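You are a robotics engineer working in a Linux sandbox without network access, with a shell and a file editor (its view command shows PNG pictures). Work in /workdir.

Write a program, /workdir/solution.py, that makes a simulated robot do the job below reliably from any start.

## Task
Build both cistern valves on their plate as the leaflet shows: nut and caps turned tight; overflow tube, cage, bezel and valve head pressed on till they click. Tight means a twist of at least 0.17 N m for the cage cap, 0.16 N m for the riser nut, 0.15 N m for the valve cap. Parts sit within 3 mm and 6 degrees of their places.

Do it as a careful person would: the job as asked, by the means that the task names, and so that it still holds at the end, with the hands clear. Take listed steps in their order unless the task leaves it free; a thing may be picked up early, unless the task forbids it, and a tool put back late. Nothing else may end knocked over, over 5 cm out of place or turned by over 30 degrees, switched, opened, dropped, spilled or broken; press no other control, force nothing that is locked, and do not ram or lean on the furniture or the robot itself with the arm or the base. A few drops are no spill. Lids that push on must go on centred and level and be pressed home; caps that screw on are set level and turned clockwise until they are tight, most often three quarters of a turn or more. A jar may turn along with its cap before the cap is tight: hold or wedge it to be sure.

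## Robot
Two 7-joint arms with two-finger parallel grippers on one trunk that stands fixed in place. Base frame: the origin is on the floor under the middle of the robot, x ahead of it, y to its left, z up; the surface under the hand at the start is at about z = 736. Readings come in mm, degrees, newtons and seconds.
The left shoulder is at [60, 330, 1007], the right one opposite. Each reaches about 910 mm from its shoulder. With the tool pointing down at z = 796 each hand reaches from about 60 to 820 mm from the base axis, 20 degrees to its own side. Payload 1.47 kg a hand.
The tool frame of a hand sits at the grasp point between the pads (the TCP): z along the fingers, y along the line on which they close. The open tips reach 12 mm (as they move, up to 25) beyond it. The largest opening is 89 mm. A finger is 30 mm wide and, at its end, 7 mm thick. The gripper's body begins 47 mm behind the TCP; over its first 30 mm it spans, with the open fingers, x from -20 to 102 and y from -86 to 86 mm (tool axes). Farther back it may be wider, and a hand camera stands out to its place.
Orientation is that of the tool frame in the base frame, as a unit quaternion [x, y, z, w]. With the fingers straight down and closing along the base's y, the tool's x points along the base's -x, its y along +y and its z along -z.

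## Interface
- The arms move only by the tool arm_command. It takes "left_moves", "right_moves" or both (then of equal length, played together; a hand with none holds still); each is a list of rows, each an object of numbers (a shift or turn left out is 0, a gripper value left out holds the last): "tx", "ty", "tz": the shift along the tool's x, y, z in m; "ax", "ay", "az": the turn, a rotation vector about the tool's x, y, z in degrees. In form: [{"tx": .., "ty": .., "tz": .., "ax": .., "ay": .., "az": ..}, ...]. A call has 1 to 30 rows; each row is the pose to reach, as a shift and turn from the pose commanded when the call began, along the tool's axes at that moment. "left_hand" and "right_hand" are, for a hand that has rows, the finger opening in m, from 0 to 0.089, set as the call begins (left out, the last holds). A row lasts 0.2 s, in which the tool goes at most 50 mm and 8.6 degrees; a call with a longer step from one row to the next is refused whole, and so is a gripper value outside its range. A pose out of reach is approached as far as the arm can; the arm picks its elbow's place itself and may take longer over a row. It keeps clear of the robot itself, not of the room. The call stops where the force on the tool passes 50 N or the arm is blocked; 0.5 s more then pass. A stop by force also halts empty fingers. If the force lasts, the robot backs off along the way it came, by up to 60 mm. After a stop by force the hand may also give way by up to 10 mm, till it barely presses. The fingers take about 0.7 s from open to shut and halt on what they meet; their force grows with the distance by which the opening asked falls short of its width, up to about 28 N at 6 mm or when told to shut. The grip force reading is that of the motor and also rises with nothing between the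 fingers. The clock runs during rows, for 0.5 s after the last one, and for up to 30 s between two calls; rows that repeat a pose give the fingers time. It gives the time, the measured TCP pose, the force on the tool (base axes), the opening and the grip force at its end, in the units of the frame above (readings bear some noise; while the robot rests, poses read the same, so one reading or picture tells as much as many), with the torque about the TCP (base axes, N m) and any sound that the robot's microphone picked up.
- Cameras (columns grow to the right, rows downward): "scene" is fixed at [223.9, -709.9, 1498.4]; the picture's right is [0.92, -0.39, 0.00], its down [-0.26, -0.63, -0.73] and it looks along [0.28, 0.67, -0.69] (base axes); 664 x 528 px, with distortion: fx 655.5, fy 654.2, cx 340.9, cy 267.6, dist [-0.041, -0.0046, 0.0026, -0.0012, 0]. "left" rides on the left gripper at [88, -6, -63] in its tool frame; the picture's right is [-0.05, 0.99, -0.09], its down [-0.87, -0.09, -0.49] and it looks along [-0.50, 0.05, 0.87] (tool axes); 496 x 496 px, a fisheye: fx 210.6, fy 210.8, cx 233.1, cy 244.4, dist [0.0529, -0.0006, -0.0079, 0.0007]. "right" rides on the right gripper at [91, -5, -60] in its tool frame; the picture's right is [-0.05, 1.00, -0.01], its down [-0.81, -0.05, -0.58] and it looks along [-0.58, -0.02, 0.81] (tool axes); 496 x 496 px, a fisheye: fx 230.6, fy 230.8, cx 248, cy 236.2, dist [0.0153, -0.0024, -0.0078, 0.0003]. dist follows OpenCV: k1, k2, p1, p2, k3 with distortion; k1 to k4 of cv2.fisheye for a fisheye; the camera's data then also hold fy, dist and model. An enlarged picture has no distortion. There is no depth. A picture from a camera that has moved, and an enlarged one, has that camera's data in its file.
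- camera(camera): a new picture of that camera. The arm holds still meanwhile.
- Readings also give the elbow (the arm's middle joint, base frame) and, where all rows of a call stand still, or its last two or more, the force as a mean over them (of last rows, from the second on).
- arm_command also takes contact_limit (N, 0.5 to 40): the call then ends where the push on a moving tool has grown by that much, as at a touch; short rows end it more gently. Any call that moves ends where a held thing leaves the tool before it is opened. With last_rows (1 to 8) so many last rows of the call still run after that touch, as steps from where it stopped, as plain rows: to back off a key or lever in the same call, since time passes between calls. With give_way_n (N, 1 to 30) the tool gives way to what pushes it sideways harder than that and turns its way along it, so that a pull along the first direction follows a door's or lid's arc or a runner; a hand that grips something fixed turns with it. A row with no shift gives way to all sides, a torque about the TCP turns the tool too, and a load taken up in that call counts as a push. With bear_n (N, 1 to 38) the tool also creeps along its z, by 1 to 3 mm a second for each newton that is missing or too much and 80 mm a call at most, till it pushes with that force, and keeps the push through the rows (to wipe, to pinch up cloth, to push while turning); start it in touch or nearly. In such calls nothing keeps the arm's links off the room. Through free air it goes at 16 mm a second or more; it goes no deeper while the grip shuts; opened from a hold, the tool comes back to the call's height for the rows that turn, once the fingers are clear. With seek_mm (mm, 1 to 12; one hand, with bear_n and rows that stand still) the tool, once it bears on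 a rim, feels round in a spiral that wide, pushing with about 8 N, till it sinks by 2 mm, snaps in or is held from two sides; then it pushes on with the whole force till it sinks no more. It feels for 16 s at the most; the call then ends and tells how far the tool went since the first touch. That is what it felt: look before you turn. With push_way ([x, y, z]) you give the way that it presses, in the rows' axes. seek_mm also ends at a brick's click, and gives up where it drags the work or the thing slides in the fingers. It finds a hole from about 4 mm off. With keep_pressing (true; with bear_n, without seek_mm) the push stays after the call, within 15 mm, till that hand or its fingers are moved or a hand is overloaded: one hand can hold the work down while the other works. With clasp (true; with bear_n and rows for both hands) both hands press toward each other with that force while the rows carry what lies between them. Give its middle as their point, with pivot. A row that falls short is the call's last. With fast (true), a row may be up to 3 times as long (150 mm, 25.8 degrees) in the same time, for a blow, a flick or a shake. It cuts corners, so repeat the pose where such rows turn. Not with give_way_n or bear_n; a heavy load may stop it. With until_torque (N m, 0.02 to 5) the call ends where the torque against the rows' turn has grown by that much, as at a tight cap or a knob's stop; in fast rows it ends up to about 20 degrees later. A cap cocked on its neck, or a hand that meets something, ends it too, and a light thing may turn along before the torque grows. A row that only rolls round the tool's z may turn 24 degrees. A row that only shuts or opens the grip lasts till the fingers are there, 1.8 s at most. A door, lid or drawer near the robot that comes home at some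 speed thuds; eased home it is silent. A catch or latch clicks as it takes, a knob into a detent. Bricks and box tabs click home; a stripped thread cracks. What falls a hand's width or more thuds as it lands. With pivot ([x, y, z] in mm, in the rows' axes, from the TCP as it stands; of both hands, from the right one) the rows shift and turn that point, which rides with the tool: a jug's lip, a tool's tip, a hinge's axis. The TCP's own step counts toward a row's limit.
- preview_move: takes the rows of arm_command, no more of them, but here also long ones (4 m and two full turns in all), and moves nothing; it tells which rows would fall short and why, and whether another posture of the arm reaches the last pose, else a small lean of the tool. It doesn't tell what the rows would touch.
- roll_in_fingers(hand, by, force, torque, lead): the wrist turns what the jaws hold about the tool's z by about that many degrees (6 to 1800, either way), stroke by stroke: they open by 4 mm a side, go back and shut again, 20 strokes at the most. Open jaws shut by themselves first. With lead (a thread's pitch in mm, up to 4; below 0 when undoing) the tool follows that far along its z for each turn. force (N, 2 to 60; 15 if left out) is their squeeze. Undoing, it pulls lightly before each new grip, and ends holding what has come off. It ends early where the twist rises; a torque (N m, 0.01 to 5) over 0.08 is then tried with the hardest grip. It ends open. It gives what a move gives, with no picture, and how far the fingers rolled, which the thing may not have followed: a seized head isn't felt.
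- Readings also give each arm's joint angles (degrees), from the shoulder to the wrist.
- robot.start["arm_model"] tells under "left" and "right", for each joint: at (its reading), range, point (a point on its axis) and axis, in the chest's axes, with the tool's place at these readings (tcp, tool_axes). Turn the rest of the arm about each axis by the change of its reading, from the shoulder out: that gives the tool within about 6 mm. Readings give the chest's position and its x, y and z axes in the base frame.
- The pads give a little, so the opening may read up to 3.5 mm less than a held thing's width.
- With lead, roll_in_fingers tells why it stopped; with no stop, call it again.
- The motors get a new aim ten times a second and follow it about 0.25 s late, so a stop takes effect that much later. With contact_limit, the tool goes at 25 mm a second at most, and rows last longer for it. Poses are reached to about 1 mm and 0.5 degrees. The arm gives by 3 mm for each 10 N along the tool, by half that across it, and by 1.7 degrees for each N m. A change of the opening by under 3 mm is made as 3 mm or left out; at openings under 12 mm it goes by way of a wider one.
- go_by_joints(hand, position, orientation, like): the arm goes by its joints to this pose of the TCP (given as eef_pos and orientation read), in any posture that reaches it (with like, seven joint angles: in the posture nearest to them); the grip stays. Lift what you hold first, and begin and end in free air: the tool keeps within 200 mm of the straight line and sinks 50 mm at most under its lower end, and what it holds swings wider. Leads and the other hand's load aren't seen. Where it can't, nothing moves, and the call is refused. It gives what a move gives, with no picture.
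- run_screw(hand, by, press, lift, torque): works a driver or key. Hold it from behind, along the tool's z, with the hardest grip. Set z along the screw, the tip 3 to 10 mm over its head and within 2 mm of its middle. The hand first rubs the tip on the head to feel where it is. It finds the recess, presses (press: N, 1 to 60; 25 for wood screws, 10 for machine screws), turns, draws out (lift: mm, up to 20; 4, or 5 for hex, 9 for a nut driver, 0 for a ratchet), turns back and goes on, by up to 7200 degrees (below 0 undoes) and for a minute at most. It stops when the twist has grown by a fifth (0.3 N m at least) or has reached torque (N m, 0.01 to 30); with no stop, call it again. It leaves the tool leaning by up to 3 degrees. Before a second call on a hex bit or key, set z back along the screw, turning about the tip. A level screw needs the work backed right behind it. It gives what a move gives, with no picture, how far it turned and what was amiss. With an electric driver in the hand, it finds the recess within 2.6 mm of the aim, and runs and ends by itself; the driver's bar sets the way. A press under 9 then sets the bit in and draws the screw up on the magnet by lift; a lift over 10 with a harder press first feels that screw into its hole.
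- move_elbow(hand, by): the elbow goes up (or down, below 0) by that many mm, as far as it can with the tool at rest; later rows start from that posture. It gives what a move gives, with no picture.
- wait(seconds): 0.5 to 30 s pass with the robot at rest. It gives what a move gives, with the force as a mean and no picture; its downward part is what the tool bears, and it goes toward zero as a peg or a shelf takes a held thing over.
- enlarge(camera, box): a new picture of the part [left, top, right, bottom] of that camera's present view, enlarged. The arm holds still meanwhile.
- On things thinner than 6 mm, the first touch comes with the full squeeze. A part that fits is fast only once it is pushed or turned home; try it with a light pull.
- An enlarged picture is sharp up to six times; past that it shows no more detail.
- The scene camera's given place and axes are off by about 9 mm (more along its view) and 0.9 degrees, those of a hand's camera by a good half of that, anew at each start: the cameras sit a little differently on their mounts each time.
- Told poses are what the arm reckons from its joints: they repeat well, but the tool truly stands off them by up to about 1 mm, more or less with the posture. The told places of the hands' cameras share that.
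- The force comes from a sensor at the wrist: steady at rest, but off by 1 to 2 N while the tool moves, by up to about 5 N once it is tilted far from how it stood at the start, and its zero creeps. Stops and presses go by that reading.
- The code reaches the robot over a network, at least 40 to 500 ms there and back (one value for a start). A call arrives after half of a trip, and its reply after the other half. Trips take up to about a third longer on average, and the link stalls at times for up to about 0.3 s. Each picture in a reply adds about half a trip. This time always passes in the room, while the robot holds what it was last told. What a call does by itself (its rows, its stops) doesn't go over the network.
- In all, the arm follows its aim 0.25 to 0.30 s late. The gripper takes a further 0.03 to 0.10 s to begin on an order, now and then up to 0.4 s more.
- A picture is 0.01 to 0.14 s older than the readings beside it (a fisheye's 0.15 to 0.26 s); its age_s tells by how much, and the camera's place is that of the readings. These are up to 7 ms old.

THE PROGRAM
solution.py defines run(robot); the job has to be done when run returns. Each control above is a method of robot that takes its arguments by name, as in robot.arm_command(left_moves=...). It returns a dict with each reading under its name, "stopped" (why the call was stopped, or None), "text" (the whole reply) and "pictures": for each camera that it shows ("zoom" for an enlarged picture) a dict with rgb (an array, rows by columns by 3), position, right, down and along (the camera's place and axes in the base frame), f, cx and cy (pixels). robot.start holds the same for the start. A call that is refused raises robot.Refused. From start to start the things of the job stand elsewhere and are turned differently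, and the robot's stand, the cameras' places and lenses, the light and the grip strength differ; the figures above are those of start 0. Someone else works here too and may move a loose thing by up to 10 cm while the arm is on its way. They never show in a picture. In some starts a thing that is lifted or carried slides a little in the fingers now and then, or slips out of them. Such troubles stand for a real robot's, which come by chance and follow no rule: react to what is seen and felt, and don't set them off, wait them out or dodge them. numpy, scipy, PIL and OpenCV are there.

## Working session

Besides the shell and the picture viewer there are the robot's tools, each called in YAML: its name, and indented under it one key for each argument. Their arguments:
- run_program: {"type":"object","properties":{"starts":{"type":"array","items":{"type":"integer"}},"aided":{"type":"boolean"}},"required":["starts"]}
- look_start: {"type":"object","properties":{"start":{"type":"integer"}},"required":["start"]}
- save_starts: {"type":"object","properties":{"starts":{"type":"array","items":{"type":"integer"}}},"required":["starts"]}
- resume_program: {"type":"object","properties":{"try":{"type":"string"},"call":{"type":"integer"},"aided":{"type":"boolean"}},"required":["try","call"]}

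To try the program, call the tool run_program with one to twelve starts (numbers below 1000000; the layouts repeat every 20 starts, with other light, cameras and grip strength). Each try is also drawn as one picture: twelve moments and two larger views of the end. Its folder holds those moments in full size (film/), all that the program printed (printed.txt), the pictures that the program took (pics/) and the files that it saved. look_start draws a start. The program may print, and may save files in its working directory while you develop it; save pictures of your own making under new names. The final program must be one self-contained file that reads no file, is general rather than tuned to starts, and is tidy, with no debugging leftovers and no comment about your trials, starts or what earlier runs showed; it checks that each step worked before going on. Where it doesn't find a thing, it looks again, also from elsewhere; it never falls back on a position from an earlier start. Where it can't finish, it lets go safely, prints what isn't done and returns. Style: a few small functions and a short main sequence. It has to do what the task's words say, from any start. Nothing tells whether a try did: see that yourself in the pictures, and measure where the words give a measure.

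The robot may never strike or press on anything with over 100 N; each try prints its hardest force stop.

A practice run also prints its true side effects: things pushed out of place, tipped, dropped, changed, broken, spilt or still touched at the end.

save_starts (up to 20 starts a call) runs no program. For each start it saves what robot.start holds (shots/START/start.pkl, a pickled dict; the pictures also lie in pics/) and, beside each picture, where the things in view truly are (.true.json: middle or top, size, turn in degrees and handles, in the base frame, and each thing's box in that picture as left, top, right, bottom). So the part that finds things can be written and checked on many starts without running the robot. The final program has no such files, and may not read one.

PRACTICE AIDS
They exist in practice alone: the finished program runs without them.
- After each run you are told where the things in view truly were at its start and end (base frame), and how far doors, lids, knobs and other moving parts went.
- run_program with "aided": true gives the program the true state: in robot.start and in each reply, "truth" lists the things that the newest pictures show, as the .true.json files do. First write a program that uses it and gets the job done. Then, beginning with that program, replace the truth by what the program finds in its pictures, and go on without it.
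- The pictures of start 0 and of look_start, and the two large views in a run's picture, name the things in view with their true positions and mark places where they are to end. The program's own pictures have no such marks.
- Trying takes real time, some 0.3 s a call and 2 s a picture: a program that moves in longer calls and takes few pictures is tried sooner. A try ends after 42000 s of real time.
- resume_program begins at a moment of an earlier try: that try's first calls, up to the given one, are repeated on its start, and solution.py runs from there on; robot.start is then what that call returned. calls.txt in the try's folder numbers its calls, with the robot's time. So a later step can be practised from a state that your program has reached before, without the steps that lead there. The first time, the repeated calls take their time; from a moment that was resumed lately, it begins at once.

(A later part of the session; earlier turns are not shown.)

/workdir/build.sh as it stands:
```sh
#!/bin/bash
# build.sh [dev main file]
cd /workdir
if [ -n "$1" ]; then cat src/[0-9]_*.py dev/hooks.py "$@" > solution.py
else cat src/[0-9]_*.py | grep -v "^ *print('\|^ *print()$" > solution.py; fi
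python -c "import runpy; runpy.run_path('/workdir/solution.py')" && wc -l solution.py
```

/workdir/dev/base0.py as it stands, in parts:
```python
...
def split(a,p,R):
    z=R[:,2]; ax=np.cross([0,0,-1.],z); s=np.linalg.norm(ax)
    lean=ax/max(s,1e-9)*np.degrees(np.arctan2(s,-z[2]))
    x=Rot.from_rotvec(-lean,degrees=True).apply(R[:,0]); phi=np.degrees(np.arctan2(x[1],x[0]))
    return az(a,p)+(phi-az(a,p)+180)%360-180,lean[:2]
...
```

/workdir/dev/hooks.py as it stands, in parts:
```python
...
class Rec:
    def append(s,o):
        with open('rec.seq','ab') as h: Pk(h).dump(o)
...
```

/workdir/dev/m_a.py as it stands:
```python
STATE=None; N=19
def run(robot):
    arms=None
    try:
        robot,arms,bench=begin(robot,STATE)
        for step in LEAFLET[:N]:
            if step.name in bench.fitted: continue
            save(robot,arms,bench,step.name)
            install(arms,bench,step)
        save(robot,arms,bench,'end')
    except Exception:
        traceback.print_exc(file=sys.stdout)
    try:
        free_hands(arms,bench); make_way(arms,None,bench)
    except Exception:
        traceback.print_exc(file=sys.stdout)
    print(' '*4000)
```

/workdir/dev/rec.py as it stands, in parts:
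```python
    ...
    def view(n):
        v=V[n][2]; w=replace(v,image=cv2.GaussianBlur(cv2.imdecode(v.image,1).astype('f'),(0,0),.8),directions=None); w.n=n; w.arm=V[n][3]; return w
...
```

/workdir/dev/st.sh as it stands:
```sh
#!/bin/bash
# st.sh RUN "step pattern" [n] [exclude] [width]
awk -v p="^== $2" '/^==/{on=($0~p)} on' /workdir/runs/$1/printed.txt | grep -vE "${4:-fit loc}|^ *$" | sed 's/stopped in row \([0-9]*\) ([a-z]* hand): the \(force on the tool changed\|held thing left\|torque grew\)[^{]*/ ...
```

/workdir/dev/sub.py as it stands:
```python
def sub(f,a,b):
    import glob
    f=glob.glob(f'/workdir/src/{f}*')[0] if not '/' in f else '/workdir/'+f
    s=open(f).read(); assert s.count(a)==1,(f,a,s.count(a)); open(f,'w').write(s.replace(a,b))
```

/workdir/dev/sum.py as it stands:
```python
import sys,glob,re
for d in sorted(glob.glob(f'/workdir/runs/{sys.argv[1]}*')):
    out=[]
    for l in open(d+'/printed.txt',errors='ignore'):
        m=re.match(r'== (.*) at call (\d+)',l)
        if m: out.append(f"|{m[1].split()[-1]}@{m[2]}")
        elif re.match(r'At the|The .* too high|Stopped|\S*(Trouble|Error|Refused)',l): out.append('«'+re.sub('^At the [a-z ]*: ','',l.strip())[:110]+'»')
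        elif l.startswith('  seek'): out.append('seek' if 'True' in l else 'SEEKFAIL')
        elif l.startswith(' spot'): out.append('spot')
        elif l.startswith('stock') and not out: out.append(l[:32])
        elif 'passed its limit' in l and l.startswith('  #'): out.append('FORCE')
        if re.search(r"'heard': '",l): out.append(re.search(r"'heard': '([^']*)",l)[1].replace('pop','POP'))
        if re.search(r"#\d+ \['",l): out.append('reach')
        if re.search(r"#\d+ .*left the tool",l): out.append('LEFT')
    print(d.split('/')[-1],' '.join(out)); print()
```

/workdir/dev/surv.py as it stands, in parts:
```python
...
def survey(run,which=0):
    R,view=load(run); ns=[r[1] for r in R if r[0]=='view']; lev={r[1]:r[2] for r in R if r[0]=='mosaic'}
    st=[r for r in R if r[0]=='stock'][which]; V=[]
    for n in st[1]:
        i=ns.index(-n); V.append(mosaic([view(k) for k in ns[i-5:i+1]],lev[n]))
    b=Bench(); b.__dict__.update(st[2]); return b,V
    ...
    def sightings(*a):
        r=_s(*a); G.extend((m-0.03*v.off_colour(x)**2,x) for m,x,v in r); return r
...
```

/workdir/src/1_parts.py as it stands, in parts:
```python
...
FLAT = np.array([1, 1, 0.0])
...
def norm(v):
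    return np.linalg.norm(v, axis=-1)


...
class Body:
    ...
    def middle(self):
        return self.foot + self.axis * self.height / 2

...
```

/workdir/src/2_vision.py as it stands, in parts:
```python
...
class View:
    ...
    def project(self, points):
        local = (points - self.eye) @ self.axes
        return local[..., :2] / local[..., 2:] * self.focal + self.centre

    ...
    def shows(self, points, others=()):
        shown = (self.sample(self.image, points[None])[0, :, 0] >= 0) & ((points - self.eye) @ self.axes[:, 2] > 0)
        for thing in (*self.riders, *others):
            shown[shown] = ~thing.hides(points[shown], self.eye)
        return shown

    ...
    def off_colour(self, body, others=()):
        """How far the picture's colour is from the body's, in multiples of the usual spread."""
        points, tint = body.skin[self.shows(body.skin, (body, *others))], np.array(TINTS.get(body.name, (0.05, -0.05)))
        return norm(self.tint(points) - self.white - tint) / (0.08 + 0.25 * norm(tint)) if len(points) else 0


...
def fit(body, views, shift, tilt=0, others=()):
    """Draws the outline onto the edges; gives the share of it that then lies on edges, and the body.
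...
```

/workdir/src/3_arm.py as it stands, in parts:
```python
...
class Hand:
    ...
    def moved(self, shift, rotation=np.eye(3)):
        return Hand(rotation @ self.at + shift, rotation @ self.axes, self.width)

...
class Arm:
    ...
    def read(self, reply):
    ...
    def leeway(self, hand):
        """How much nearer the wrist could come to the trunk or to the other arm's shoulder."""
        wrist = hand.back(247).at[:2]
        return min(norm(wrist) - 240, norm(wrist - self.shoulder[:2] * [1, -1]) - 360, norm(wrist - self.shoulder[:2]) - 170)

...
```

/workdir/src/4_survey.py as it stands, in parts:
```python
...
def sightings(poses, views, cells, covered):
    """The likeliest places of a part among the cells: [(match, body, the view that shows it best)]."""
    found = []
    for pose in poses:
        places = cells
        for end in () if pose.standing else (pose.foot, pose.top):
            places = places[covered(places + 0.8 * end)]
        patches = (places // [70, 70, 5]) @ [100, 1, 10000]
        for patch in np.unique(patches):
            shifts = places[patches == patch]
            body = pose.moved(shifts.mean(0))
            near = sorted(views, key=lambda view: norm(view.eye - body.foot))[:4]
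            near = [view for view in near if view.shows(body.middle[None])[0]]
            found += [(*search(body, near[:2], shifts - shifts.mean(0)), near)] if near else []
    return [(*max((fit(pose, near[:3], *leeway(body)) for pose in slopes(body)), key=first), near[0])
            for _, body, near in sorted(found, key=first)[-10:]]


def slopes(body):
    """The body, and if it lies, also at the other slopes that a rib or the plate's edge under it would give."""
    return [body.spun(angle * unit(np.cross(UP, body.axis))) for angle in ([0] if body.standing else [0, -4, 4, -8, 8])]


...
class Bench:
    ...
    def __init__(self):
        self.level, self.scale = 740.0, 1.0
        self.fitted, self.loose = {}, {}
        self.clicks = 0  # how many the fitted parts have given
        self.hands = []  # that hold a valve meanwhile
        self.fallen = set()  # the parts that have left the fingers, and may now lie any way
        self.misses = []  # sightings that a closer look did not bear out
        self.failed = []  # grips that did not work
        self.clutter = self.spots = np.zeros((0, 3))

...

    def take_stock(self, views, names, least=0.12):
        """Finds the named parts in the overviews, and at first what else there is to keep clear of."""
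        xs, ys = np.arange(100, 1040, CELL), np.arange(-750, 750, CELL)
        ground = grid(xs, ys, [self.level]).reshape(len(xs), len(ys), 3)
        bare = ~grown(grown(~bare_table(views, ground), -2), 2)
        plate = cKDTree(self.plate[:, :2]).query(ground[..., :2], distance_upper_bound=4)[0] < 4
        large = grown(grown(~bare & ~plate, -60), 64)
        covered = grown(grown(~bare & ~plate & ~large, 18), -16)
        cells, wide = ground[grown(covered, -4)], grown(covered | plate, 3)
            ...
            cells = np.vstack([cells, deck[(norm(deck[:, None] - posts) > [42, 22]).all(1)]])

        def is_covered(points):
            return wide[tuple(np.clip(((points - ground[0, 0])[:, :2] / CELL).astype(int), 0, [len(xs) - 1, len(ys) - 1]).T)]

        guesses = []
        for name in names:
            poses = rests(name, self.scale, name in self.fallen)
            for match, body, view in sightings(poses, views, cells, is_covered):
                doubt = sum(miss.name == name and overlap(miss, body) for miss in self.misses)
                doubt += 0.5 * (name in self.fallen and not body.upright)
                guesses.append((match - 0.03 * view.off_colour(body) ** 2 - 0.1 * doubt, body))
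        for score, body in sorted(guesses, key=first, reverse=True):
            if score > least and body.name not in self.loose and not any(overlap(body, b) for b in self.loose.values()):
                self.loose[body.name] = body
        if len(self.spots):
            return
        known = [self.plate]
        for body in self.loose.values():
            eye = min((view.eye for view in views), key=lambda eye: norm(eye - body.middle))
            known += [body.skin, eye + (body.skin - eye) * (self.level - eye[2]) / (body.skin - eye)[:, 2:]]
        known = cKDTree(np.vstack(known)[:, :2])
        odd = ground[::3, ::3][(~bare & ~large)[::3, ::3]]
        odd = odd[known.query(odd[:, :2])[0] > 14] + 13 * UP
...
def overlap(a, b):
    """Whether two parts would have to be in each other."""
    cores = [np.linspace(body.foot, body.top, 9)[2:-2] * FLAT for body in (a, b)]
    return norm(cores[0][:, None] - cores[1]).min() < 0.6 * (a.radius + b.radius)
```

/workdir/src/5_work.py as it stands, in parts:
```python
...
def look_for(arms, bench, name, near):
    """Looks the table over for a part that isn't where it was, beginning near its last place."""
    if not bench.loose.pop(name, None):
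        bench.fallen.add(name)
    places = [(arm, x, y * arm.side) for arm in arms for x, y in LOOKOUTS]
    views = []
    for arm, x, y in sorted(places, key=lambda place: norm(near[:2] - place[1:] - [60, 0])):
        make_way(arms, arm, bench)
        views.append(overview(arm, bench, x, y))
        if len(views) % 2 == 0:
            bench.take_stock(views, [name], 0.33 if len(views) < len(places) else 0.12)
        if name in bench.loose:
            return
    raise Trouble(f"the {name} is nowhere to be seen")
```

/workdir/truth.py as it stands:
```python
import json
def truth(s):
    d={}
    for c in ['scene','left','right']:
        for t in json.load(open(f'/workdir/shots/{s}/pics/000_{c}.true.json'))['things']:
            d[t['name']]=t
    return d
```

View /tmp/l.png

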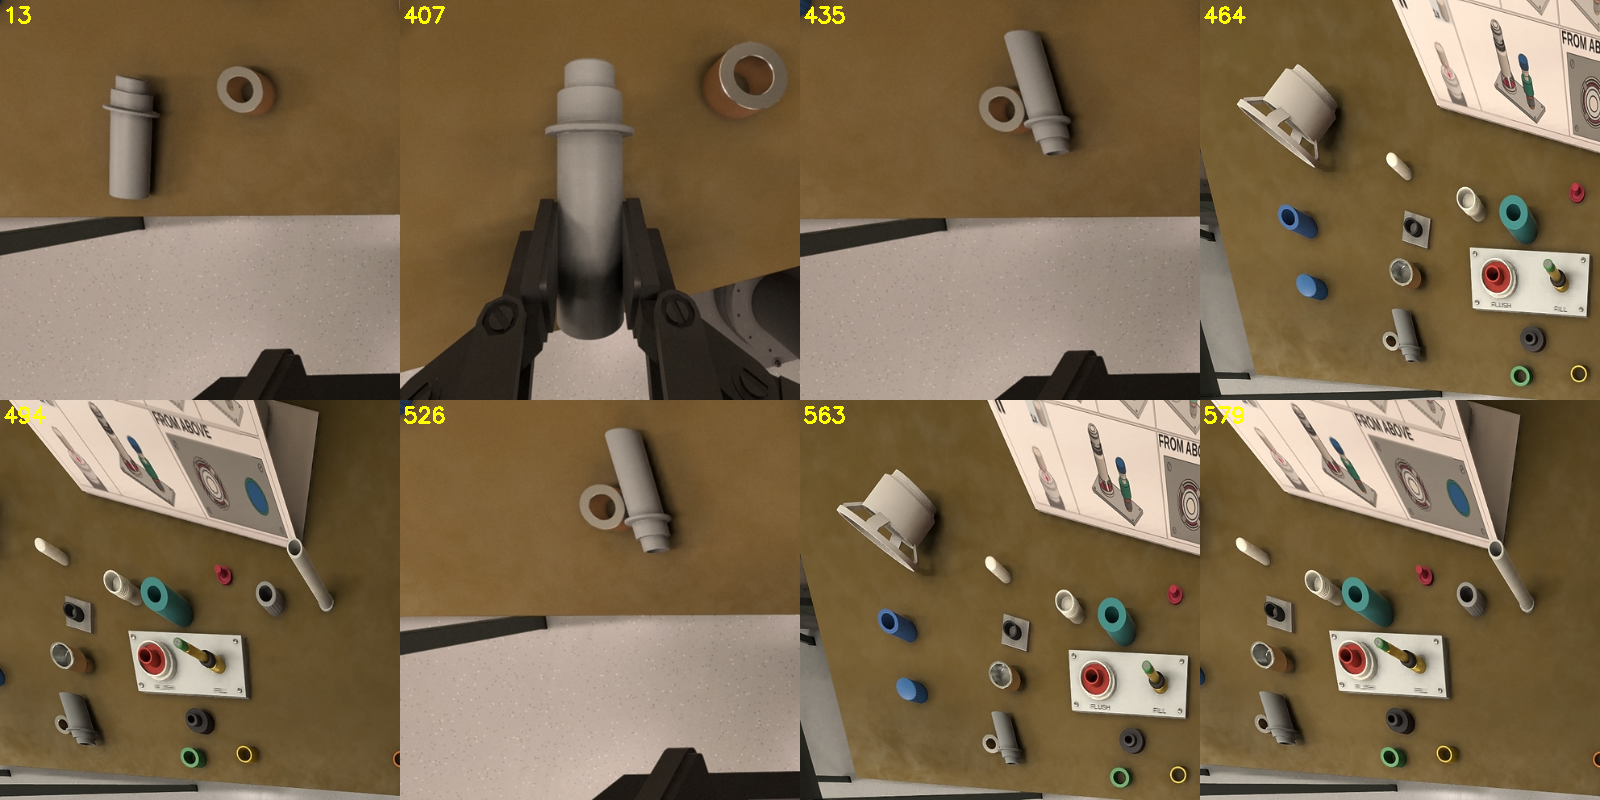

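```bash
cd /workdir && cat dev/rec.py; cat dev/surv.py | head -40
```

```text
# usage: python dev/rec.py RUN first last [size] [cols]
exec(open('/workdir/dev/off0.py').read())
exec(open('/workdir/dev/hooks.py').read())
def load(run):
    f=glob.glob(f'/workdir/runs/{run}/rec.*')[0]; V={}; R=[]
    if f.endswith('pkl'): R=undump(f)
    else:
        h=open(f,'rb')
        while h.peek(1): R.append(Unpk(h).load())
    for r in R:
        if r[0]=='view': V[r[1]]=r
    def view(n):
        v=V[n][2]; w=replace(v,image=cv2.GaussianBlur(cv2.imdecode(v.image,1).astype('f'),(0,0),.8),directions=None); w.n=n; w.arm=V[n][3]; return w
    return R,view
if __name__=='__main__' and len(sys.argv)>3:
    R,view=load(sys.argv[1]); a,b=int(sys.argv[2]),int(sys.argv[3]); size=int(sys.argv[4]) if len(sys.argv)>4 else 300
    best={}
    for r in R:
        if r[0]=='fit':
            for n in r[1]:
                k=(n,r[2].name)
                if a<=n<=b and (k not in best or r[3][0]>best[k][3][0]+.04): best[k]=r
    ims=[show(view(n),[r[3][1]],size=size,others=(r[4][2] if len(r[4])>2 else ()),text=f'{n} {nm} {r[3][0]:.2f}') for (n,nm),r in sorted(best.items())]
    cv2.imwrite('/tmp/r.png',tile(ims,int(sys.argv[5]) if len(sys.argv)>5 else 4))
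# python dev/surv.py RUN... : replays the first take_stock offline
import sys; runs=sys.argv[1:]; sys.argv=sys.argv[:1]
exec(open('/workdir/dev/rec.py').read())
def survey(run,which=0):
    R,view=load(run); ns=[r[1] for r in R if r[0]=='view']; lev={r[1]:r[2] for r in R if r[0]=='mosaic'}
    st=[r for r in R if r[0]=='stock'][which]; V=[]
    for n in st[1]:
        i=ns.index(-n); V.append(mosaic([view(k) for k in ns[i-5:i+1]],lev[n]))
    b=Bench(); b.__dict__.update(st[2]); return b,V
if __name__=='__main__':
  for run in runs:
    b,V=survey(run); b.loose={}; b.fallen=set(); b.misses=[]; b.spots=b.clutter=np.zeros((0,3)); G=[]
    _s=sightings
    def sightings(*a):
        r=_s(*a); G.extend((m-0.03*v.off_colour(x)**2,x) for m,x,v in r); return r
    t0=time.time(); b.take_stock(V,[s.name for s in LEAFLET]); sightings=_s
    T=truth(int(run.split('start')[1])%20); out=[]
    for s in LEAFLET:
        x=b.loose.get(s.name)
        if x is None: out.append(s.name+' MISSING'); continue
        sc=max(m for m,y in G if y is x); fa=max([m for m,y in G if y.name==x.name and not any(overlap(y,z) for z in b.loose.values())],default=0)
        e=norm((x.middle-T[s.name]['centre'])[:2]) if s.name in T else -1
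        out.append('%s %.0f/%.0f%s'%(s.name.split()[-1][:4],100*sc,100*fa,' ERR%.0f'%e if e>5 else '?' if e<0 else ''))
    print(run,'%.0fs'%(time.time()-t0),', '.join(out),flush=True)
```

```bash
cd /workdir && cat dev/off0.py | head -5; cat > dev/stale.py <<'E'
import sys
exec(open('/workdir/dev/surv.py').read().split("if __name__=='__main__':\n  for")[0])
true,null=[],[]
for d in sorted(glob.glob('runs/0[78][0789]_*')):
    run=d[5:]
    if run<'077' or not glob.glob(d+'/rec.*'): continue
    n=sum(l.startswith('stock') for l in open(d+'/printed.txt'))
    for which in range(1,min(n,3)):
        b,V=survey(run,which); L=list(b.loose.values())
        def m(x):
            near=[v for v in sorted(V,key=lambda v:norm(v.eye-x.foot))[:4] if v.shows(x.middle[None])[0]]
            return fit(x,near[:3],*leeway(x))[0] if near else None
        for x,y in zip(L,L[1:]+L[:1]):
            a=m(x)
            if a is not None:
                true.append((round(a,2),x.name,run,which))
                if y is not x:
                    z=m(y.moved((x.middle-y.middle)*FLAT+[6,5,0]))
                    if z is not None: null.append((round(z,2),y.name,x.name,round(a,2)))
print(len(true),np.percentile([t[0] for t in true],[0,1,3,10,50]),[(float(t[0]),*t[1:]) for t in sorted(true)[:14]])
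print(len(null),np.percentile([t[0] for t in null],[50,80,90,97,100]),np.percentile([t[0]/max(t[3],.01) for t in null],[50,80,90,97]))
E
time python dev/stale.py
```

```text
# offline: load the old survey data as Views
import sys,glob,pickle; sys.path.insert(0,'/workdir')
for f in sorted(glob.glob('/workdir/src/[0-9]_*.py')): exec(compile(open(f).read(),f,'exec'))
from truth import truth
import time
241 [0.09 0.12 0.13 0.16 0.51] [(0.09, 'ring button', '077_start49', 1), (0.11, 'fill float', '077_start57', 1), (0.12, 'centre button', '079_start63', 1), (0.12, 'half flush float', '077_start57', 1), (0.12, 'ring button', '077_start55', 2), (0.12, 'ring button', '080_start74', 1), (0.12, 'valve cap', '080_start79', 1), (0.13, 'full flush float', '080_start71', 2), (0.13, 'ring button', '080_start67', 1), (0.14, 'cage cap', '077_start57', 1), (0.14, 'cage cap', '080_start79', 1), (0.14, 'centre button', '080_start69', 1), (0.14, 'diaphragm', '079_start64', 1), (0.14, 'float stop', '077_start57', 1)]
238 [0.1  0.13 0.15 0.19 0.27] [0.22 0.45 0.63 0.86]
real	0m39.606s
user	0m33.474s
sys	0m3.362s
```

```bash
cd /workdir && python - <<'E'
exec(open('/workdir/dev/sub.py').read())
sub('4_','[(match, body, the view that shows it best)]','[(match, body, the views that show it best)]')
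sub('4_','''key=first), near[0])
''','''key=first), near[:3])
''')
sub('4_','''            for match, body, view in sightings(poses, views, cells, is_covered):
''','''            for match, body, near in sightings(poses, views, cells, is_covered):
''')
sub('4_','''                guesses.append((match - 0.03 * view.off_colour(body) ** 2 - 0.1 * doubt, body))
        for score, body in sorted(guesses, key=first, reverse=True):
            if score > least and body.name not in self.loose and not any(overlap(body, b) for b in self.loose.values()):
                self.loose[body.name] = body
''','''                guesses.append((match - 0.03 * near[0].off_colour(body) ** 2 - 0.1 * doubt, body, near))
        for score, body, near in sorted(guesses, key=first, reverse=True):
            if score > least and body.name not in self.loose:
                self.note(body, score, near)
''')
sub('4_','''    def take_stock(self, views''','''    def note(self, body, score, views):
        """Lists a sighted part, unless one that is listed at its place is still to be seen there."""
        rivals = [other for other in self.loose.values() if overlap(body, other)]
        if all(fit(other, views, *leeway(other))[0] < min(0.3, score - 0.15) for other in rivals):
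            for other in rivals:
                del self.loose[other.name]
            self.loose[body.name] = body

    def take_stock(self, views''')
sub('5_','''            bench.take_stock(views, [name], 0.33 if len(views) < len(places) else 0.12)
''','''            others = set(bench.loose)
            bench.take_stock(views, [name], 0.33 if len(views) < len(places) else 0.12)
            if knocked_aside := others - set(bench.loose):
                bench.fallen |= knocked_aside
                bench.take_stock(views, knocked_aside, 0.33)
''')
sub('4_','the parts that have left the fingers, and may now lie any way','the parts that were dropped or knocked, and may now lie any way')
E
sed -i 's/v.off_colour(x)/v[0].off_colour(x)/' dev/surv.py; ./build.sh dev/m_a.py && python dev/surv.py 080_start65 080_start71
```

```text
1794 solution.py
080_start65 25s wash 57/25, seal 57/6, filt 36/-1, tube 49/19, pipe 69/20, floa 70/0, nut 52/14?, spac 72/-10, stop 49/3, floa 69/0, floa 66/-9, cage 47/0, head 58/0?, cap 46/12, diap 74/-4, beze 53/0, cap 47/0?, butt 54/0, butt 71/21
080_start71 22s wash 63/17, seal 61/-1, filt 33/5, tube 38/0, pipe 71/20, floa 74/0, nut 49/11?, spac 60/-15, stop 54/-3, floa 65/0, floa 75/0, cage 47/0, head 66/0?, cap 59/16, diap 61/-12, beze 39/0, cap 57/0?, butt 61/0, butt 64/24
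```

run_program:
  starts: [115]
  aided: true

```text
start 115: the program ran to its end; ended at 1335 s after 735 calls; force stops 0; side effects: none; picture: runs/084_start115/film.png
truly, at the start (base frame, mm): outlet seal middle [568.0, -288.0, 756.0], turned -83.0 degrees; half flush float middle [690.0, 582.0, 760.0], turned 0.0 degrees; float spacer middle [437.0, -20.0, 756.0], turned 2.0 degrees; full flush float middle [421.0, 110.0, 756.0], turned 158.0 degrees; ring button middle [484.0, 356.0, 759.0], turned 59.0 degrees; centre button middle [793.0, 349.0, 760.0], turned 55.0 degrees; cone washer middle [520.0, -213.0, 751.0], turned 30.0 degrees; grit filter middle [617.0, -133.0, 758.0], turned 69.0 degrees; riser pipe middle [737.0, -199.0, 793.0], turned -159.0 degrees; float stop middle [453.0, -366.0, 754.0], turned 150.0 degrees; fill float middle [710.0, 108.0, 767.0], turned 175.0 degrees; diaphragm middle [774.0, 5.0, 755.0], turned 5.0 degrees; overflow tube middle [441.0, 459.0, 764.0], turned -120.0 degrees; valve cage middle [849.0, 507.0, 781.0], turned -27.0 degrees; cage cap middle [500.0, 86.0, 759.0], turned -157.0 degrees; button bezel middle [605.0, 349.0, 762.0], turned 22.0 degrees
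truly, at the end (base frame, mm): outlet seal middle [610.0, 153.0, 774.0], turned -33.0 degrees; half flush float middle [690.0, 582.0, 760.0], turned 0.0 degrees; float spacer middle [437.0, -20.0, 756.0], turned 2.0 degrees; full flush float middle [421.0, 110.0, 756.0], turned 158.0 degrees; ring button middle [484.0, 356.0, 759.0], turned 59.0 degrees; centre button middle [793.0, 349.0, 760.0], turned 55.0 degrees; cone washer middle [611.0, 26.0, 780.0], turned 60.0 degrees; grit filter middle [614.0, -144.0, 755.0], turned 78.0 degrees; riser pipe middle [737.0, -199.0, 793.0], turned -159.0 degrees; float stop middle [453.0, -366.0, 754.0], turned 150.0 degrees; fill float middle [710.0, 108.0, 767.0], turned 175.0 degrees; diaphragm middle [774.0, 5.0, 755.0], turned 5.0 degrees; overflow tube middle [441.0, 459.0, 764.0], turned -120.0 degrees; valve cage middle [849.0, 507.0, 781.0], turned -27.0 degrees; cage cap middle [500.0, 86.0, 759.0], turned -157.0 degrees; button bezel middle [605.0, 349.0, 762.0], turned 22.0 degrees
```

```bash
cd /workdir && dev/st.sh 084_start115 "grit filter" 90 | cut -c1-190 | head -90
```

```text
== grit filter at call 288 349s
 grip right [619.56 -133.89 778.25] [0. -0. 0.69] w 16.4 22
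 measure grit filter right 0.78 col 0.4 [-1.57 -2.07 -0.73]
 #299 374s arm_ r {'contact_limit': 3} 11 [617.0 -134.6 771.0] F [0.0 0.0 0.4] M [0.01 0.01 0.01] w 38.3 0.1 row8 force on the tool changed 
 press #301 [2. 756.99] 64.0:3(1,-1) 63.9:1(0,-0) drift [-0.3 1.]
 TOUCH grit filter right 0.94 table 0.12
 #303 378s arm_ r {'right_hand': 0.0} 1 [616.2 -134.2 784.7] F [0.2 0.1 0.2] M [-0.02 0.02 0.0] w 16.4 27.9 
 close grit filter 16.4 -0.0
 #304 380s arm_ r {} 3 [616.0 -134.0 815.8] F [-0.1 0.1 -0.1] M [-0.02 -0.01 0.0] w 0.0 22.1 row3 held thing left 
At the grit filter: the right arm did not get where it should.
 LOAD grit filter right 0.00 [0. 0. 0.]
 held [0.22 -0. 37.84] [0. 0.] [([2.8 10.9 26.6] 77)]
stock 16 level 739.8 scale 1.020 half flush float [694. 582. 753.]; overflow tube [444. 459. 756.]; riser pipe [740. -199. 787.]; fill float [713. 108. 761.]; full flush float [424. 109. 749
stock 16 level 739.8 scale 1.020 half flush float [694. 582. 753.]; overflow tube [444. 459. 756.]; riser pipe [740. -199. 787.]; fill float [713. 108. 761.]; full flush float [424. 109. 749
stock 16 level 739.8 scale 1.020 half flush float [694. 582. 753.]; overflow tube [444. 459. 756.]; riser pipe [740. -199. 787.]; fill float [713. 108. 761.]; full flush float [424. 109. 749
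stock 17 level 739.8 scale 1.020 half flush float [694. 582. 753.]; overflow tube [444. 459. 756.]; riser pipe [740. -199. 787.]; fill float [713. 108. 761.]; full flush float [424. 109. 749
At the grit filter: no way to take the grit filter.
stock 16 level 739.8 scale 1.020 half flush float [694. 582. 753.]; overflow tube [444. 459. 756.]; riser pipe [740. -199. 787.]; fill float [713. 108. 761.]; full flush float [424. 109. 749
stock 16 level 739.8 scale 1.020 half flush float [694. 582. 753.]; overflow tube [444. 459. 756.]; riser pipe [740. -199. 787.]; fill float [713. 108. 761.]; full flush float [424. 109. 749
stock 16 level 739.8 scale 1.020 half flush float [694. 582. 753.]; overflow tube [444. 459. 756.]; riser pipe [740. -199. 787.]; fill float [713. 108. 761.]; full flush float [424. 109. 749
stock 17 level 739.8 scale 1.020 half flush float [694. 582. 753.]; overflow tube [444. 459. 756.]; riser pipe [740. -199. 787.]; fill float [713. 108. 761.]; full flush float [424. 109. 749
At the grit filter: no way to take the grit filter.
 fit [446] 0.70 inlet [611.97 25.85 749.39] ax[0. -0.] s1.020
 after 0.23 col 1.5 [-0.37 -0.03 0.82] left grit filter hid 0.70
stock 16 level 739.8 scale 1.020 half flush float [694. 582. 753.]; overflow tube [444. 459. 756.]; riser pipe [740. -199. 787.]; fill float [713. 108. 761.]; full flush float [424. 109. 749
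stock 16 level 739.8 scale 1.020 half flush float [694. 582. 753.]; overflow tube [444. 459. 756.]; riser pipe [740. -199. 787.]; fill float [713. 108. 761.]; full flush float [424. 109. 749
 #484 untwist right [18.5 -4.6 0.1 95.8 -0.1 88.7 -0.1] None
stock 16 level 739.8 scale 1.020 half flush float [694. 582. 753.]; overflow tube [444. 459. 756.]; riser pipe [740. -199. 787.]; fill float [713. 108. 761.]; full flush float [424. 109. 749
stock 17 level 739.8 scale 1.020 half flush float [694. 582. 753.]; overflow tube [444. 459. 756.]; riser pipe [740. -199. 787.]; fill float [713. 108. 761.]; full flush float [424. 109. 749
At the grit filter: no way to take the grit filter.
 fit [521] 0.61 inlet [611.89 25.77 749.57] ax[0. -0.] s1.020
 after 0.22 col 1.8 [-0.22 0.04 0.82] left grit filter hid 0.61
stock 16 level 739.8 scale 1.020 half flush float [694. 582. 753.]; overflow tube [444. 459. 756.]; riser pipe [740. -199. 787.]; fill float [713. 108. 761.]; full flush float [424. 109. 749
stock 16 level 739.8 scale 1.020 half flush float [694. 582. 753.]; overflow tube [444. 459. 756.]; riser pipe [740. -199. 787.]; fill float [713. 108. 761.]; full flush float [424. 109. 749
stock 16 level 739.8 scale 1.020 half flush float [694. 582. 753.]; overflow tube [444. 459. 756.]; riser pipe [740. -199. 787.]; fill float [713. 108. 761.]; full flush float [424. 109. 749
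stock 17 level 739.8 scale 1.020 half flush float [694. 582. 753.]; overflow tube [444. 459. 756.]; riser pipe [740. -199. 787.]; fill float [713. 108. 761.]; full flush float [424. 109. 749
At the grit filter: no way to take the grit filter.
 fit [592] 0.46 inlet [611.43 25.15 749.4] ax[0. -0.] s1.020
 after 0.25 col 1.6 [-0.25 0.04 0.87] left grit filter hid 0.46
stock 16 level 739.8 scale 1.020 half flush float [694. 582. 753.]; overflow tube [444. 459. 756.]; riser pipe [740. -199. 787.]; fill float [713. 108. 761.]; full flush float [424. 109. 749
stock 16 level 739.8 scale 1.020 half flush float [694. 582. 753.]; overflow tube [444. 459. 756.]; riser pipe [740. -199. 787.]; fill float [713. 108. 761.]; full flush float [424. 109. 749
stock 16 level 739.8 scale 1.020 half flush float [694. 582. 753.]; overflow tube [444. 459. 756.]; riser pipe [740. -199. 787.]; fill float [713. 108. 761.]; full flush float [424. 109. 749
stock 16 level 739.8 scale 1.020 half flush float [694. 582. 753.]; overflow tube [444. 459. 756.]; riser pipe [740. -199. 787.]; fill float [713. 108. 761.]; full flush float [424. 109. 749
At the grit filter: the grit filter is nowhere to be seen.
 fit [663] 0.69 inlet [611.62 25.97 749.57] ax[0. -0.] s1.020
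 after 0.30 col 1.5 [0.21 0.16 0.43] left grit filter hid 0.69
stock 16 level 739.8 scale 1.020 half flush float [694. 582. 753.]; overflow tube [444. 459. 756.]; riser pipe [740. -199. 787.]; fill float [713. 108. 761.]; full flush float [424. 109. 749
stock 16 level 739.8 scale 1.020 half flush float [694. 582. 753.]; overflow tube [444. 459. 756.]; riser pipe [740. -199. 787.]; fill float [713. 108. 761.]; full flush float [424. 109. 749
stock 16 level 739.8 scale 1.020 half flush float [694. 582. 753.]; overflow tube [444. 459. 756.]; riser pipe [740. -199. 787.]; fill float [713. 108. 761.]; full flush float [424. 109. 749
stock 16 level 739.8 scale 1.020 half flush float [694. 582. 753.]; overflow tube [444. 459. 756.]; riser pipe [740. -199. 787.]; fill float [713. 108. 761.]; full flush float [424. 109. 749
At the grit filter: the grit filter is nowhere to be seen.
Traceback (most recent call last):
 File "solution.py" line 1786 in run
 install(arms,bench,step)
 ~~~~~~~^^^^^^^^^^^^^^^^^
 File "solution.py" line 1667 in install
 raise Trouble(f"the {step.name} could not be fitted")
<run_path>.Trouble: the grit filter could not be fitted
```

```bash
cd /workdir && grep -o "grit filter \[[^]]*\]" runs/084_start115/printed.txt | tail -4; cat > /tmp/a.py <<'E'
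import sys
exec(open('/workdir/dev/surv.py').read().split("if __name__=='__main__':\n  for")[0])
b,V=survey('084_start115',4); x=b.loose.pop('grit filter'); print(bs(x))
G=[]; _s=sightings
def sightings(*a):
    r=_s(*a); G.extend((m,v[0].off_colour(x),x) for m,x,v in r); return r
b.take_stock(V,['grit filter'])
for m,c,x in G: print('%.2f %.1f'%(m,c),bs(x))
p=np.array([617,-144,748.]); ims=[]
for v in sorted(V,key=lambda v:norm(v.eye-p))[:4]:
    u=v.project(p).astype(int); im=np.nan_to_num(v.image); im=np.pad(im,((900,900),(900,900),(0,0)))[u[1]+840:u[1]+960,u[0]+840:u[0]+960]
    ims.append(cv2.resize(im.astype('u1')[...,::-1],(360,360),interpolation=cv2.INTER_CUBIC))
cv2.imwrite('/tmp/r.png',np.hstack(ims))
E
python /tmp/a.py
```

```text
grit filter [611.14  25.48 796.9 ]
grit filter [696. 339. 749.]
grit filter [611.11  25.48 796.95]
grit filter [611.57  25.6  796.51]Traceback (most recent call last):
  File "/tmp/a.py", line 3, in <module>
    b,V=survey('084_start115',4); x=b.loose.pop('grit filter'); print(bs(x))
                                    ~~~~~~~~~~~^^^^^^^^^^^^^^^
KeyError: 'grit filter'
```

View /tmp/r.png

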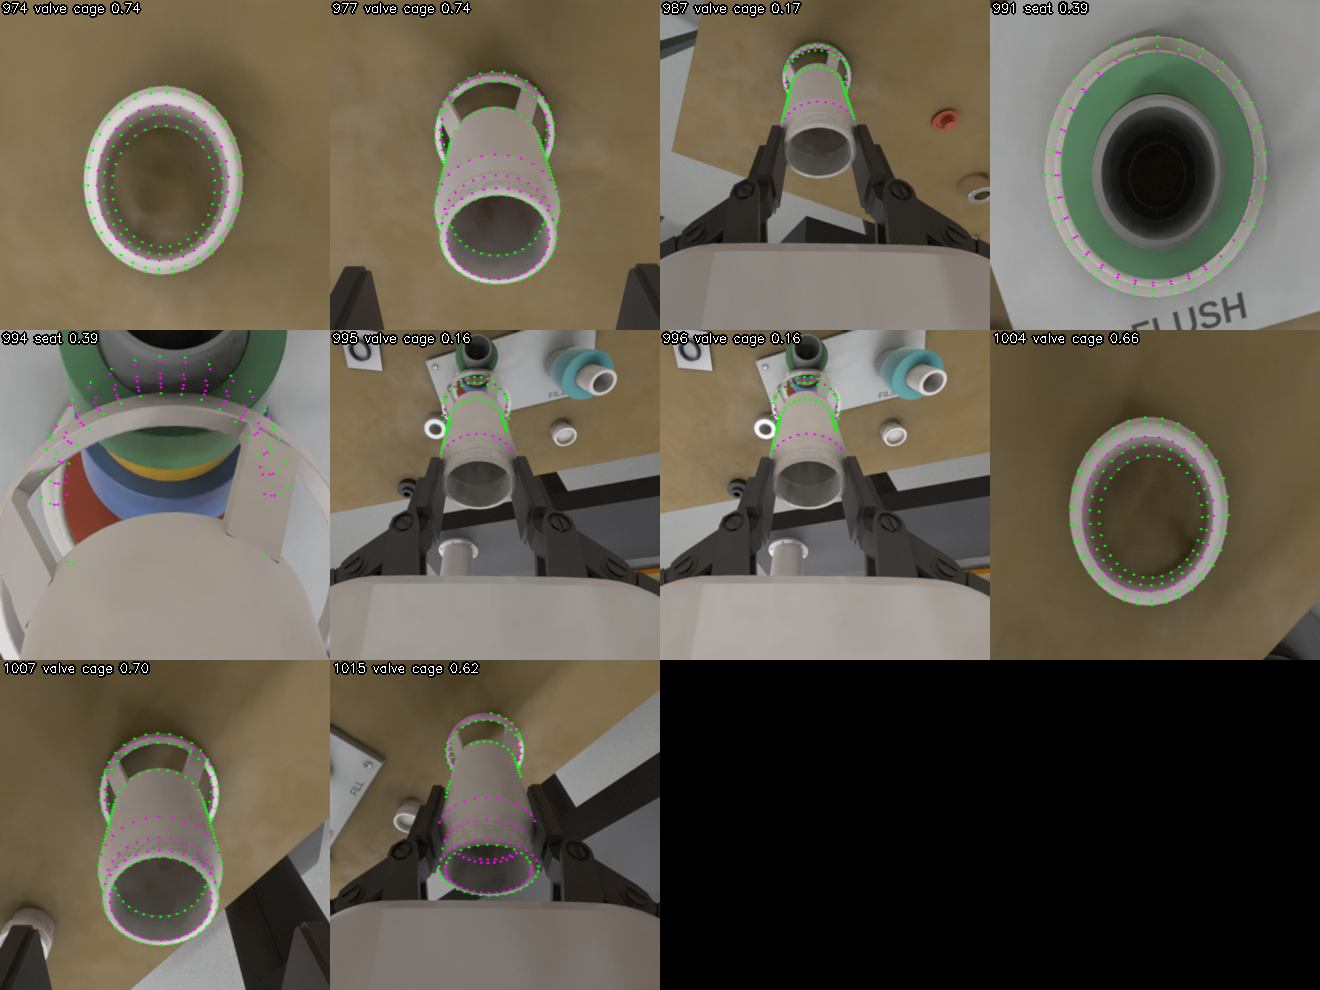

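```bash
cd /workdir && grep "^stock" runs/084_start115/printed.txt | awk '{print NR-1, $2}' | tr '\n' ';'; grep "^stock" runs/084_start115/printed.txt | grep -o "grit filter \[[^]]*\]" | tr '\n' ' '; echo; W=$(grep "^stock" runs/084_start115/printed.txt | awk '$2==16{print NR+2; exit}'); sed -i "s/'084_start115',4/'084_start115',$W/" /tmp/a.py; rm /tmp/r.png; python /tmp/a.py
```

```text
0 19;1 19;2 16;3 16;4 16;5 17;6 16;7 16;8 16;9 17;10 16;11 16;12 16;13 17;14 16;15 16;16 16;17 17;18 16;19 16;20 16;21 16;22 16;23 16;24 16;25 16;grit filter [ 620. -134.  750.] grit filter [ 620. -134.  750.] grit filter [696. 339. 748.] grit filter [696. 339. 748.] grit filter [696. 339. 748.] grit filter [696. 339. 749.] 
grit filter [696.27 349.51 749.  ] ax[ 0.01 -1.   -0.05] s1.020
0.27 2.3 grit filter [811.01 527.81 748.67] ax[-0.85  0.52 -0.04] s1.020
0.32 2.4 grit filter [694.36 349.23 750.08] ax[ 0.16 -0.98 -0.13] s1.020
0.26 7.5 grit filter [773.36   4.53 760.87] ax[ 0.  0. -1.] s1.020
0.31 2.4 grit filter [699.41 349.29 749.12] ax[-0.13 -0.99 -0.06] s1.020
0.35 2.4 grit filter [696.27 349.51 749.  ] ax[ 0.01 -1.   -0.05] s1.020
0.36 2.3 grit filter [811.21 528.27 748.56] ax[-0.9   0.43 -0.03] s1.020
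0.30 2.4 grit filter [792.68 537.19 745.05] ax[ 0.77 -0.58  0.26] s1.020
0.21 2.5 grit filter [501.85  84.3  739.62] ax[-0.  0.] s1.020
0.44 2.2 grit filter [788.02 529.34 745.62] ax[ 0.92 -0.36  0.15] s1.020
0.34 2.2 grit filter [789.53 533.25 746.26] ax[ 0.88 -0.45  0.14] s1.020
```

View /tmp/r.png

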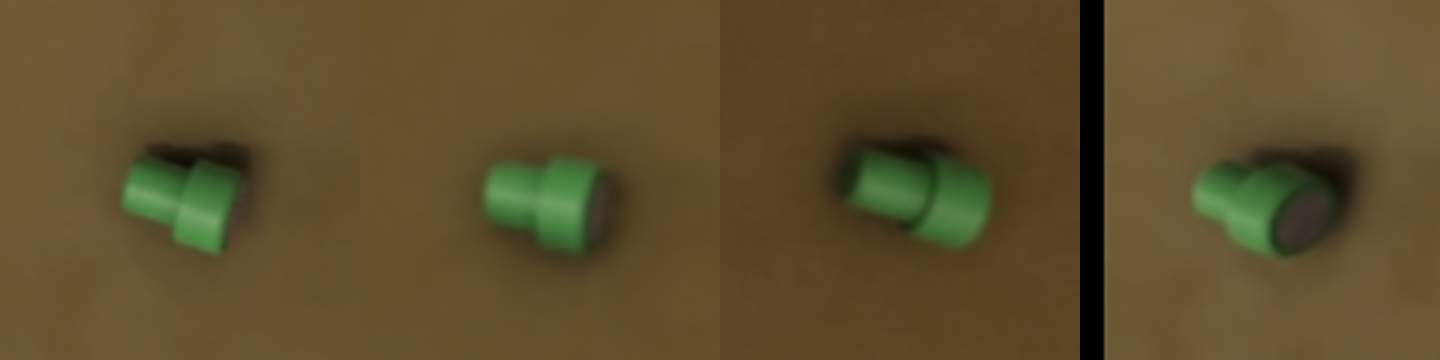

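```bash
cd /workdir && cat > /tmp/a.py <<'E'
import sys
exec(open('/workdir/dev/surv.py').read().split("if __name__=='__main__':\n  for")[0])
p=np.array([617,-144,748.])
for W in (2,5):
    b,V=survey('084_start115',W); b.loose.pop('grit filter',0); S=[]
    if W==2: _s=search
    def search(*a):
        r=_s(*a); S.append((*r,a[1])); return r
    t0=time.time(); b.take_stock(V,['grit filter']); print(time.time()-t0,len(S))
    S.sort(key=first,reverse=True)
    print([('%.2f'%s,x.middle[:2].round().tolist()) for s,x,v in S[:10]])
    k=0
    for i,(s,x,v) in enumerate(S):
        if norm(x.middle-p)<15 and k<4:
            k+=1; near=[v for v in sorted(V,key=lambda v:norm(v.eye-x.foot))[:4] if v.shows(x.middle[None])[0]]
            m,y=max((fit(q,near[:3],*leeway(x)) for q in slopes(x)),key=first)
            print(i,'%.2f'%s,bs(x),'fit %.2f col %.1f'%(m,near[0].off_colour(y)),[ '%.2f'%fit(y,[v],*leeway(y))[0] for v in near],[fit(y,[v],*leeway(y))[1].middle.round(1) for v in near])
E
python /tmp/a.py
```

```text
15.339566469192505 3571
[('0.59', [500.0, 87.0]), ('0.52', [502.0, 92.0]), ('0.52', [421.0, 116.0]), ('0.52', [421.0, 116.0]), ('0.52', [420.0, 116.0]), ('0.51', [420.0, 116.0]), ('0.50', [421.0, 116.0]), ('0.50', [420.0, 116.0]), ('0.49', [775.0, 2.0]), ('0.48', [505.0, 100.0])]
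79 0.41 grit filter [ 618.38 -134.4   745.09] ax[-0.37 -0.9   0.22] s1.020 fit 0.56 col 1.1 ['0.59', '0.65'] [array([ 613.9, -143.8,  747.3]), array([ 614.4, -144.3,  746.5])]
81 0.41 grit filter [ 617.   -133.96  745.09] ax[-0.24 -0.95  0.22] s1.020 fit 0.61 col 1.0 ['0.59', '0.65'] [array([ 613.9, -144. ,  747.7]), array([ 614.3, -144.3,  746.7])]
89 0.40 grit filter [ 617.07 -132.2   747.99] ax[-0.24 -0.97  0.  ] s1.020 fit 0.40 col 1.0 ['0.60', '0.51'] [array([ 614. , -143.5,  747.3]), array([ 614.2, -144. ,  747.5])]
158 0.34 grit filter [ 616.98 -132.66  747.99] ax[-0.37 -0.93  0.  ] s1.020 fit 0.29 col 1.1 ['0.44', '0.25'] [array([ 612.2, -142.6,  748.9]), array([ 613.3, -142.8,  749.5])]
31.13062286376953 7079
[('0.57', [799.0, 528.0]), ('0.55', [798.0, 525.0]), ('0.52', [502.0, 84.0]), ('0.51', [800.0, 531.0]), ('0.48', [802.0, 532.0]), ('0.47', [697.0, 339.0]), ('0.47', [698.0, 339.0]), ('0.47', [774.0, 5.0]), ('0.47', [697.0, 339.0]), ('0.46', [802.0, 532.0])]
58 0.41 grit filter [ 618.38 -134.4   745.09] ax[-0.37 -0.9   0.22] s1.020 fit 0.45 col 0.9 ['0.53', '0.61', '0.58', '0.50'] [array([ 614.1, -144. ,  747.8]), array([ 614.5, -144.3,  746.9]), array([ 615.4, -144.1,  748.4]), array([ 613.9, -143.6,  748.1])]
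61 0.41 grit filter [ 617.   -133.96  745.09] ax[-0.24 -0.95  0.22] s1.020 fit 0.50 col 1.0 ['0.59', '0.65', '0.58', '0.53'] [array([ 613.9, -144. ,  747.6]), array([ 614.4, -144.3,  746.5]), array([ 615.2, -144.7,  747.6]), array([ 613.6, -143.2,  747.4])]
81 0.40 grit filter [ 617.07 -132.2   747.99] ax[-0.24 -0.97  0.  ] s1.020 fit 0.33 col 1.0 ['0.60', '0.40', '0.26', '0.54'] [array([ 614. , -143.5,  747.1]), array([ 614.3, -143.7,  747.4]), array([ 614. , -143. ,  747.8]), array([ 613.5, -142.8,  747.2])]
292 0.34 grit filter [ 616.98 -132.66  747.99] ax[-0.37 -0.93  0.  ] s1.020 fit 0.29 col 1.1 ['0.59', '0.30', '0.30', '0.52'] [array([ 614.1, -143.5,  748. ]), array([ 613.8, -143.4,  748.3]), array([ 613.9, -143. ,  748.4]), array([ 613.4, -143. ,  747.8])]
```

```bash
cd /workdir && cat dev/m_x.py; echo ------; cat dev/m_y.py | head -40; cat dev/s.sh; ls runs | cut -c1-3 | uniq | tail -30 | tr '\n' ' '; ls runs/*/rec.seq | wc -l; df -h . | tail -1
```

```text
STATE='/workdir/runs/072_start53/state128.pkl'
def run(robot):
    try:
        robot,arms,bench=begin(robot,STATE); robot.quiet=True
        step=LEAFLET[0]
        def T():
            r=robot.camera(camera=arm.name)
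            return next((np.array(x['centre']),x.get('tilt'),x.get('yaw')) for x in r['truth'] if x['name']==step.name)
        arm,hand,room=choose_grip(arms,bench,step); make_way(arms,arm,bench)
        body=bench.loose[step.name]
        seen=measure(arm,bench,body,hand.opened(room).back(35)); off=seen.foot-T()[0]
        hand=carried(hand,body,seen); low=hand.opened(22); low=low.moved((seen.foot[2]-low.lowest)*UP)
        rise=arm.touch(low,6); hand=hand.moved(rise); base=seen.moved(rise).foot
        arm.go(hand.back(30))
        for rep in range(3):
          for dz in (0,-1.6):
            for by in (2.7,3.7,4.7):
                p,t,y=T()
                h=hand.moved((p+off-base)*FLAT+dz*UP)
                arm.go(h.back(12),h,width=50); arm.centre_on(h.at)
                arm.grip(hand.width-by); sq=hand.width-arm.hand.width; gf=arm.reply[arm.name+'_grip_force']; tip=arm.hand.lowest-base[2]
                arm.go(h.back(30)); a=T(); sq2=hand.width-arm.hand.width
                arm.go(h.back(20).moved(heading(0)*40),h.back(50),h.back(20).moved(heading(90)*40),h.back(30)); b=T()
                print('RES by %.1f sq %.1f %.1f F %.1f tip %.1f yaw %.0f t%d'%(by,sq,sq2,gf,tip,y,t),a[0][2]-p[2],a[1],b[0][2]-p[2],b[1])
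                arm.go(h.back(1)); arm.grip(50); arm.go(h.back(30))
    except Exception:
        traceback.print_exc(file=sys.stdout)
    print(' '*4000)
------
def run(robot):
    def T(r): print([(x['centre'],x.get('tilt'),x.get('yaw')) for x in r.get('truth') or [] if x['name']=='cone washer'],r['right_eef_pos'],r['right_grip_width'],r['right_force'])
    T(robot.camera(camera='right')|robot.wait(seconds=.5)|{'truth':robot.camera(camera='right').get('truth')})
    T(robot.arm_command(right_moves=[{}],right_hand=.040))
    T(robot.arm_command(right_moves=[{}]*3))
    T(robot.arm_command(right_moves=[{'tz':-.04}]*3))
#!/bin/bash
cd /workdir; date; for r in "$@"; do python dev/sum.py $r | sed 's/|[a-z]*@[0-9]* \(|[a-z]*@[0-9]* \)*\(|[a-z]*@[0-9]*\)/\2/g' | grep . | cut -c1-900; grep -l "click is missing" runs/${r}_*/printed.txt; done; true
055 056 057 058 059 060 061 062 063 064 065 066 067 068 069 070 071 072 073 074 075 076 077 078 079 080 081 082 083 084 131
/dev/vda        252G   24G   58G  29% /
```

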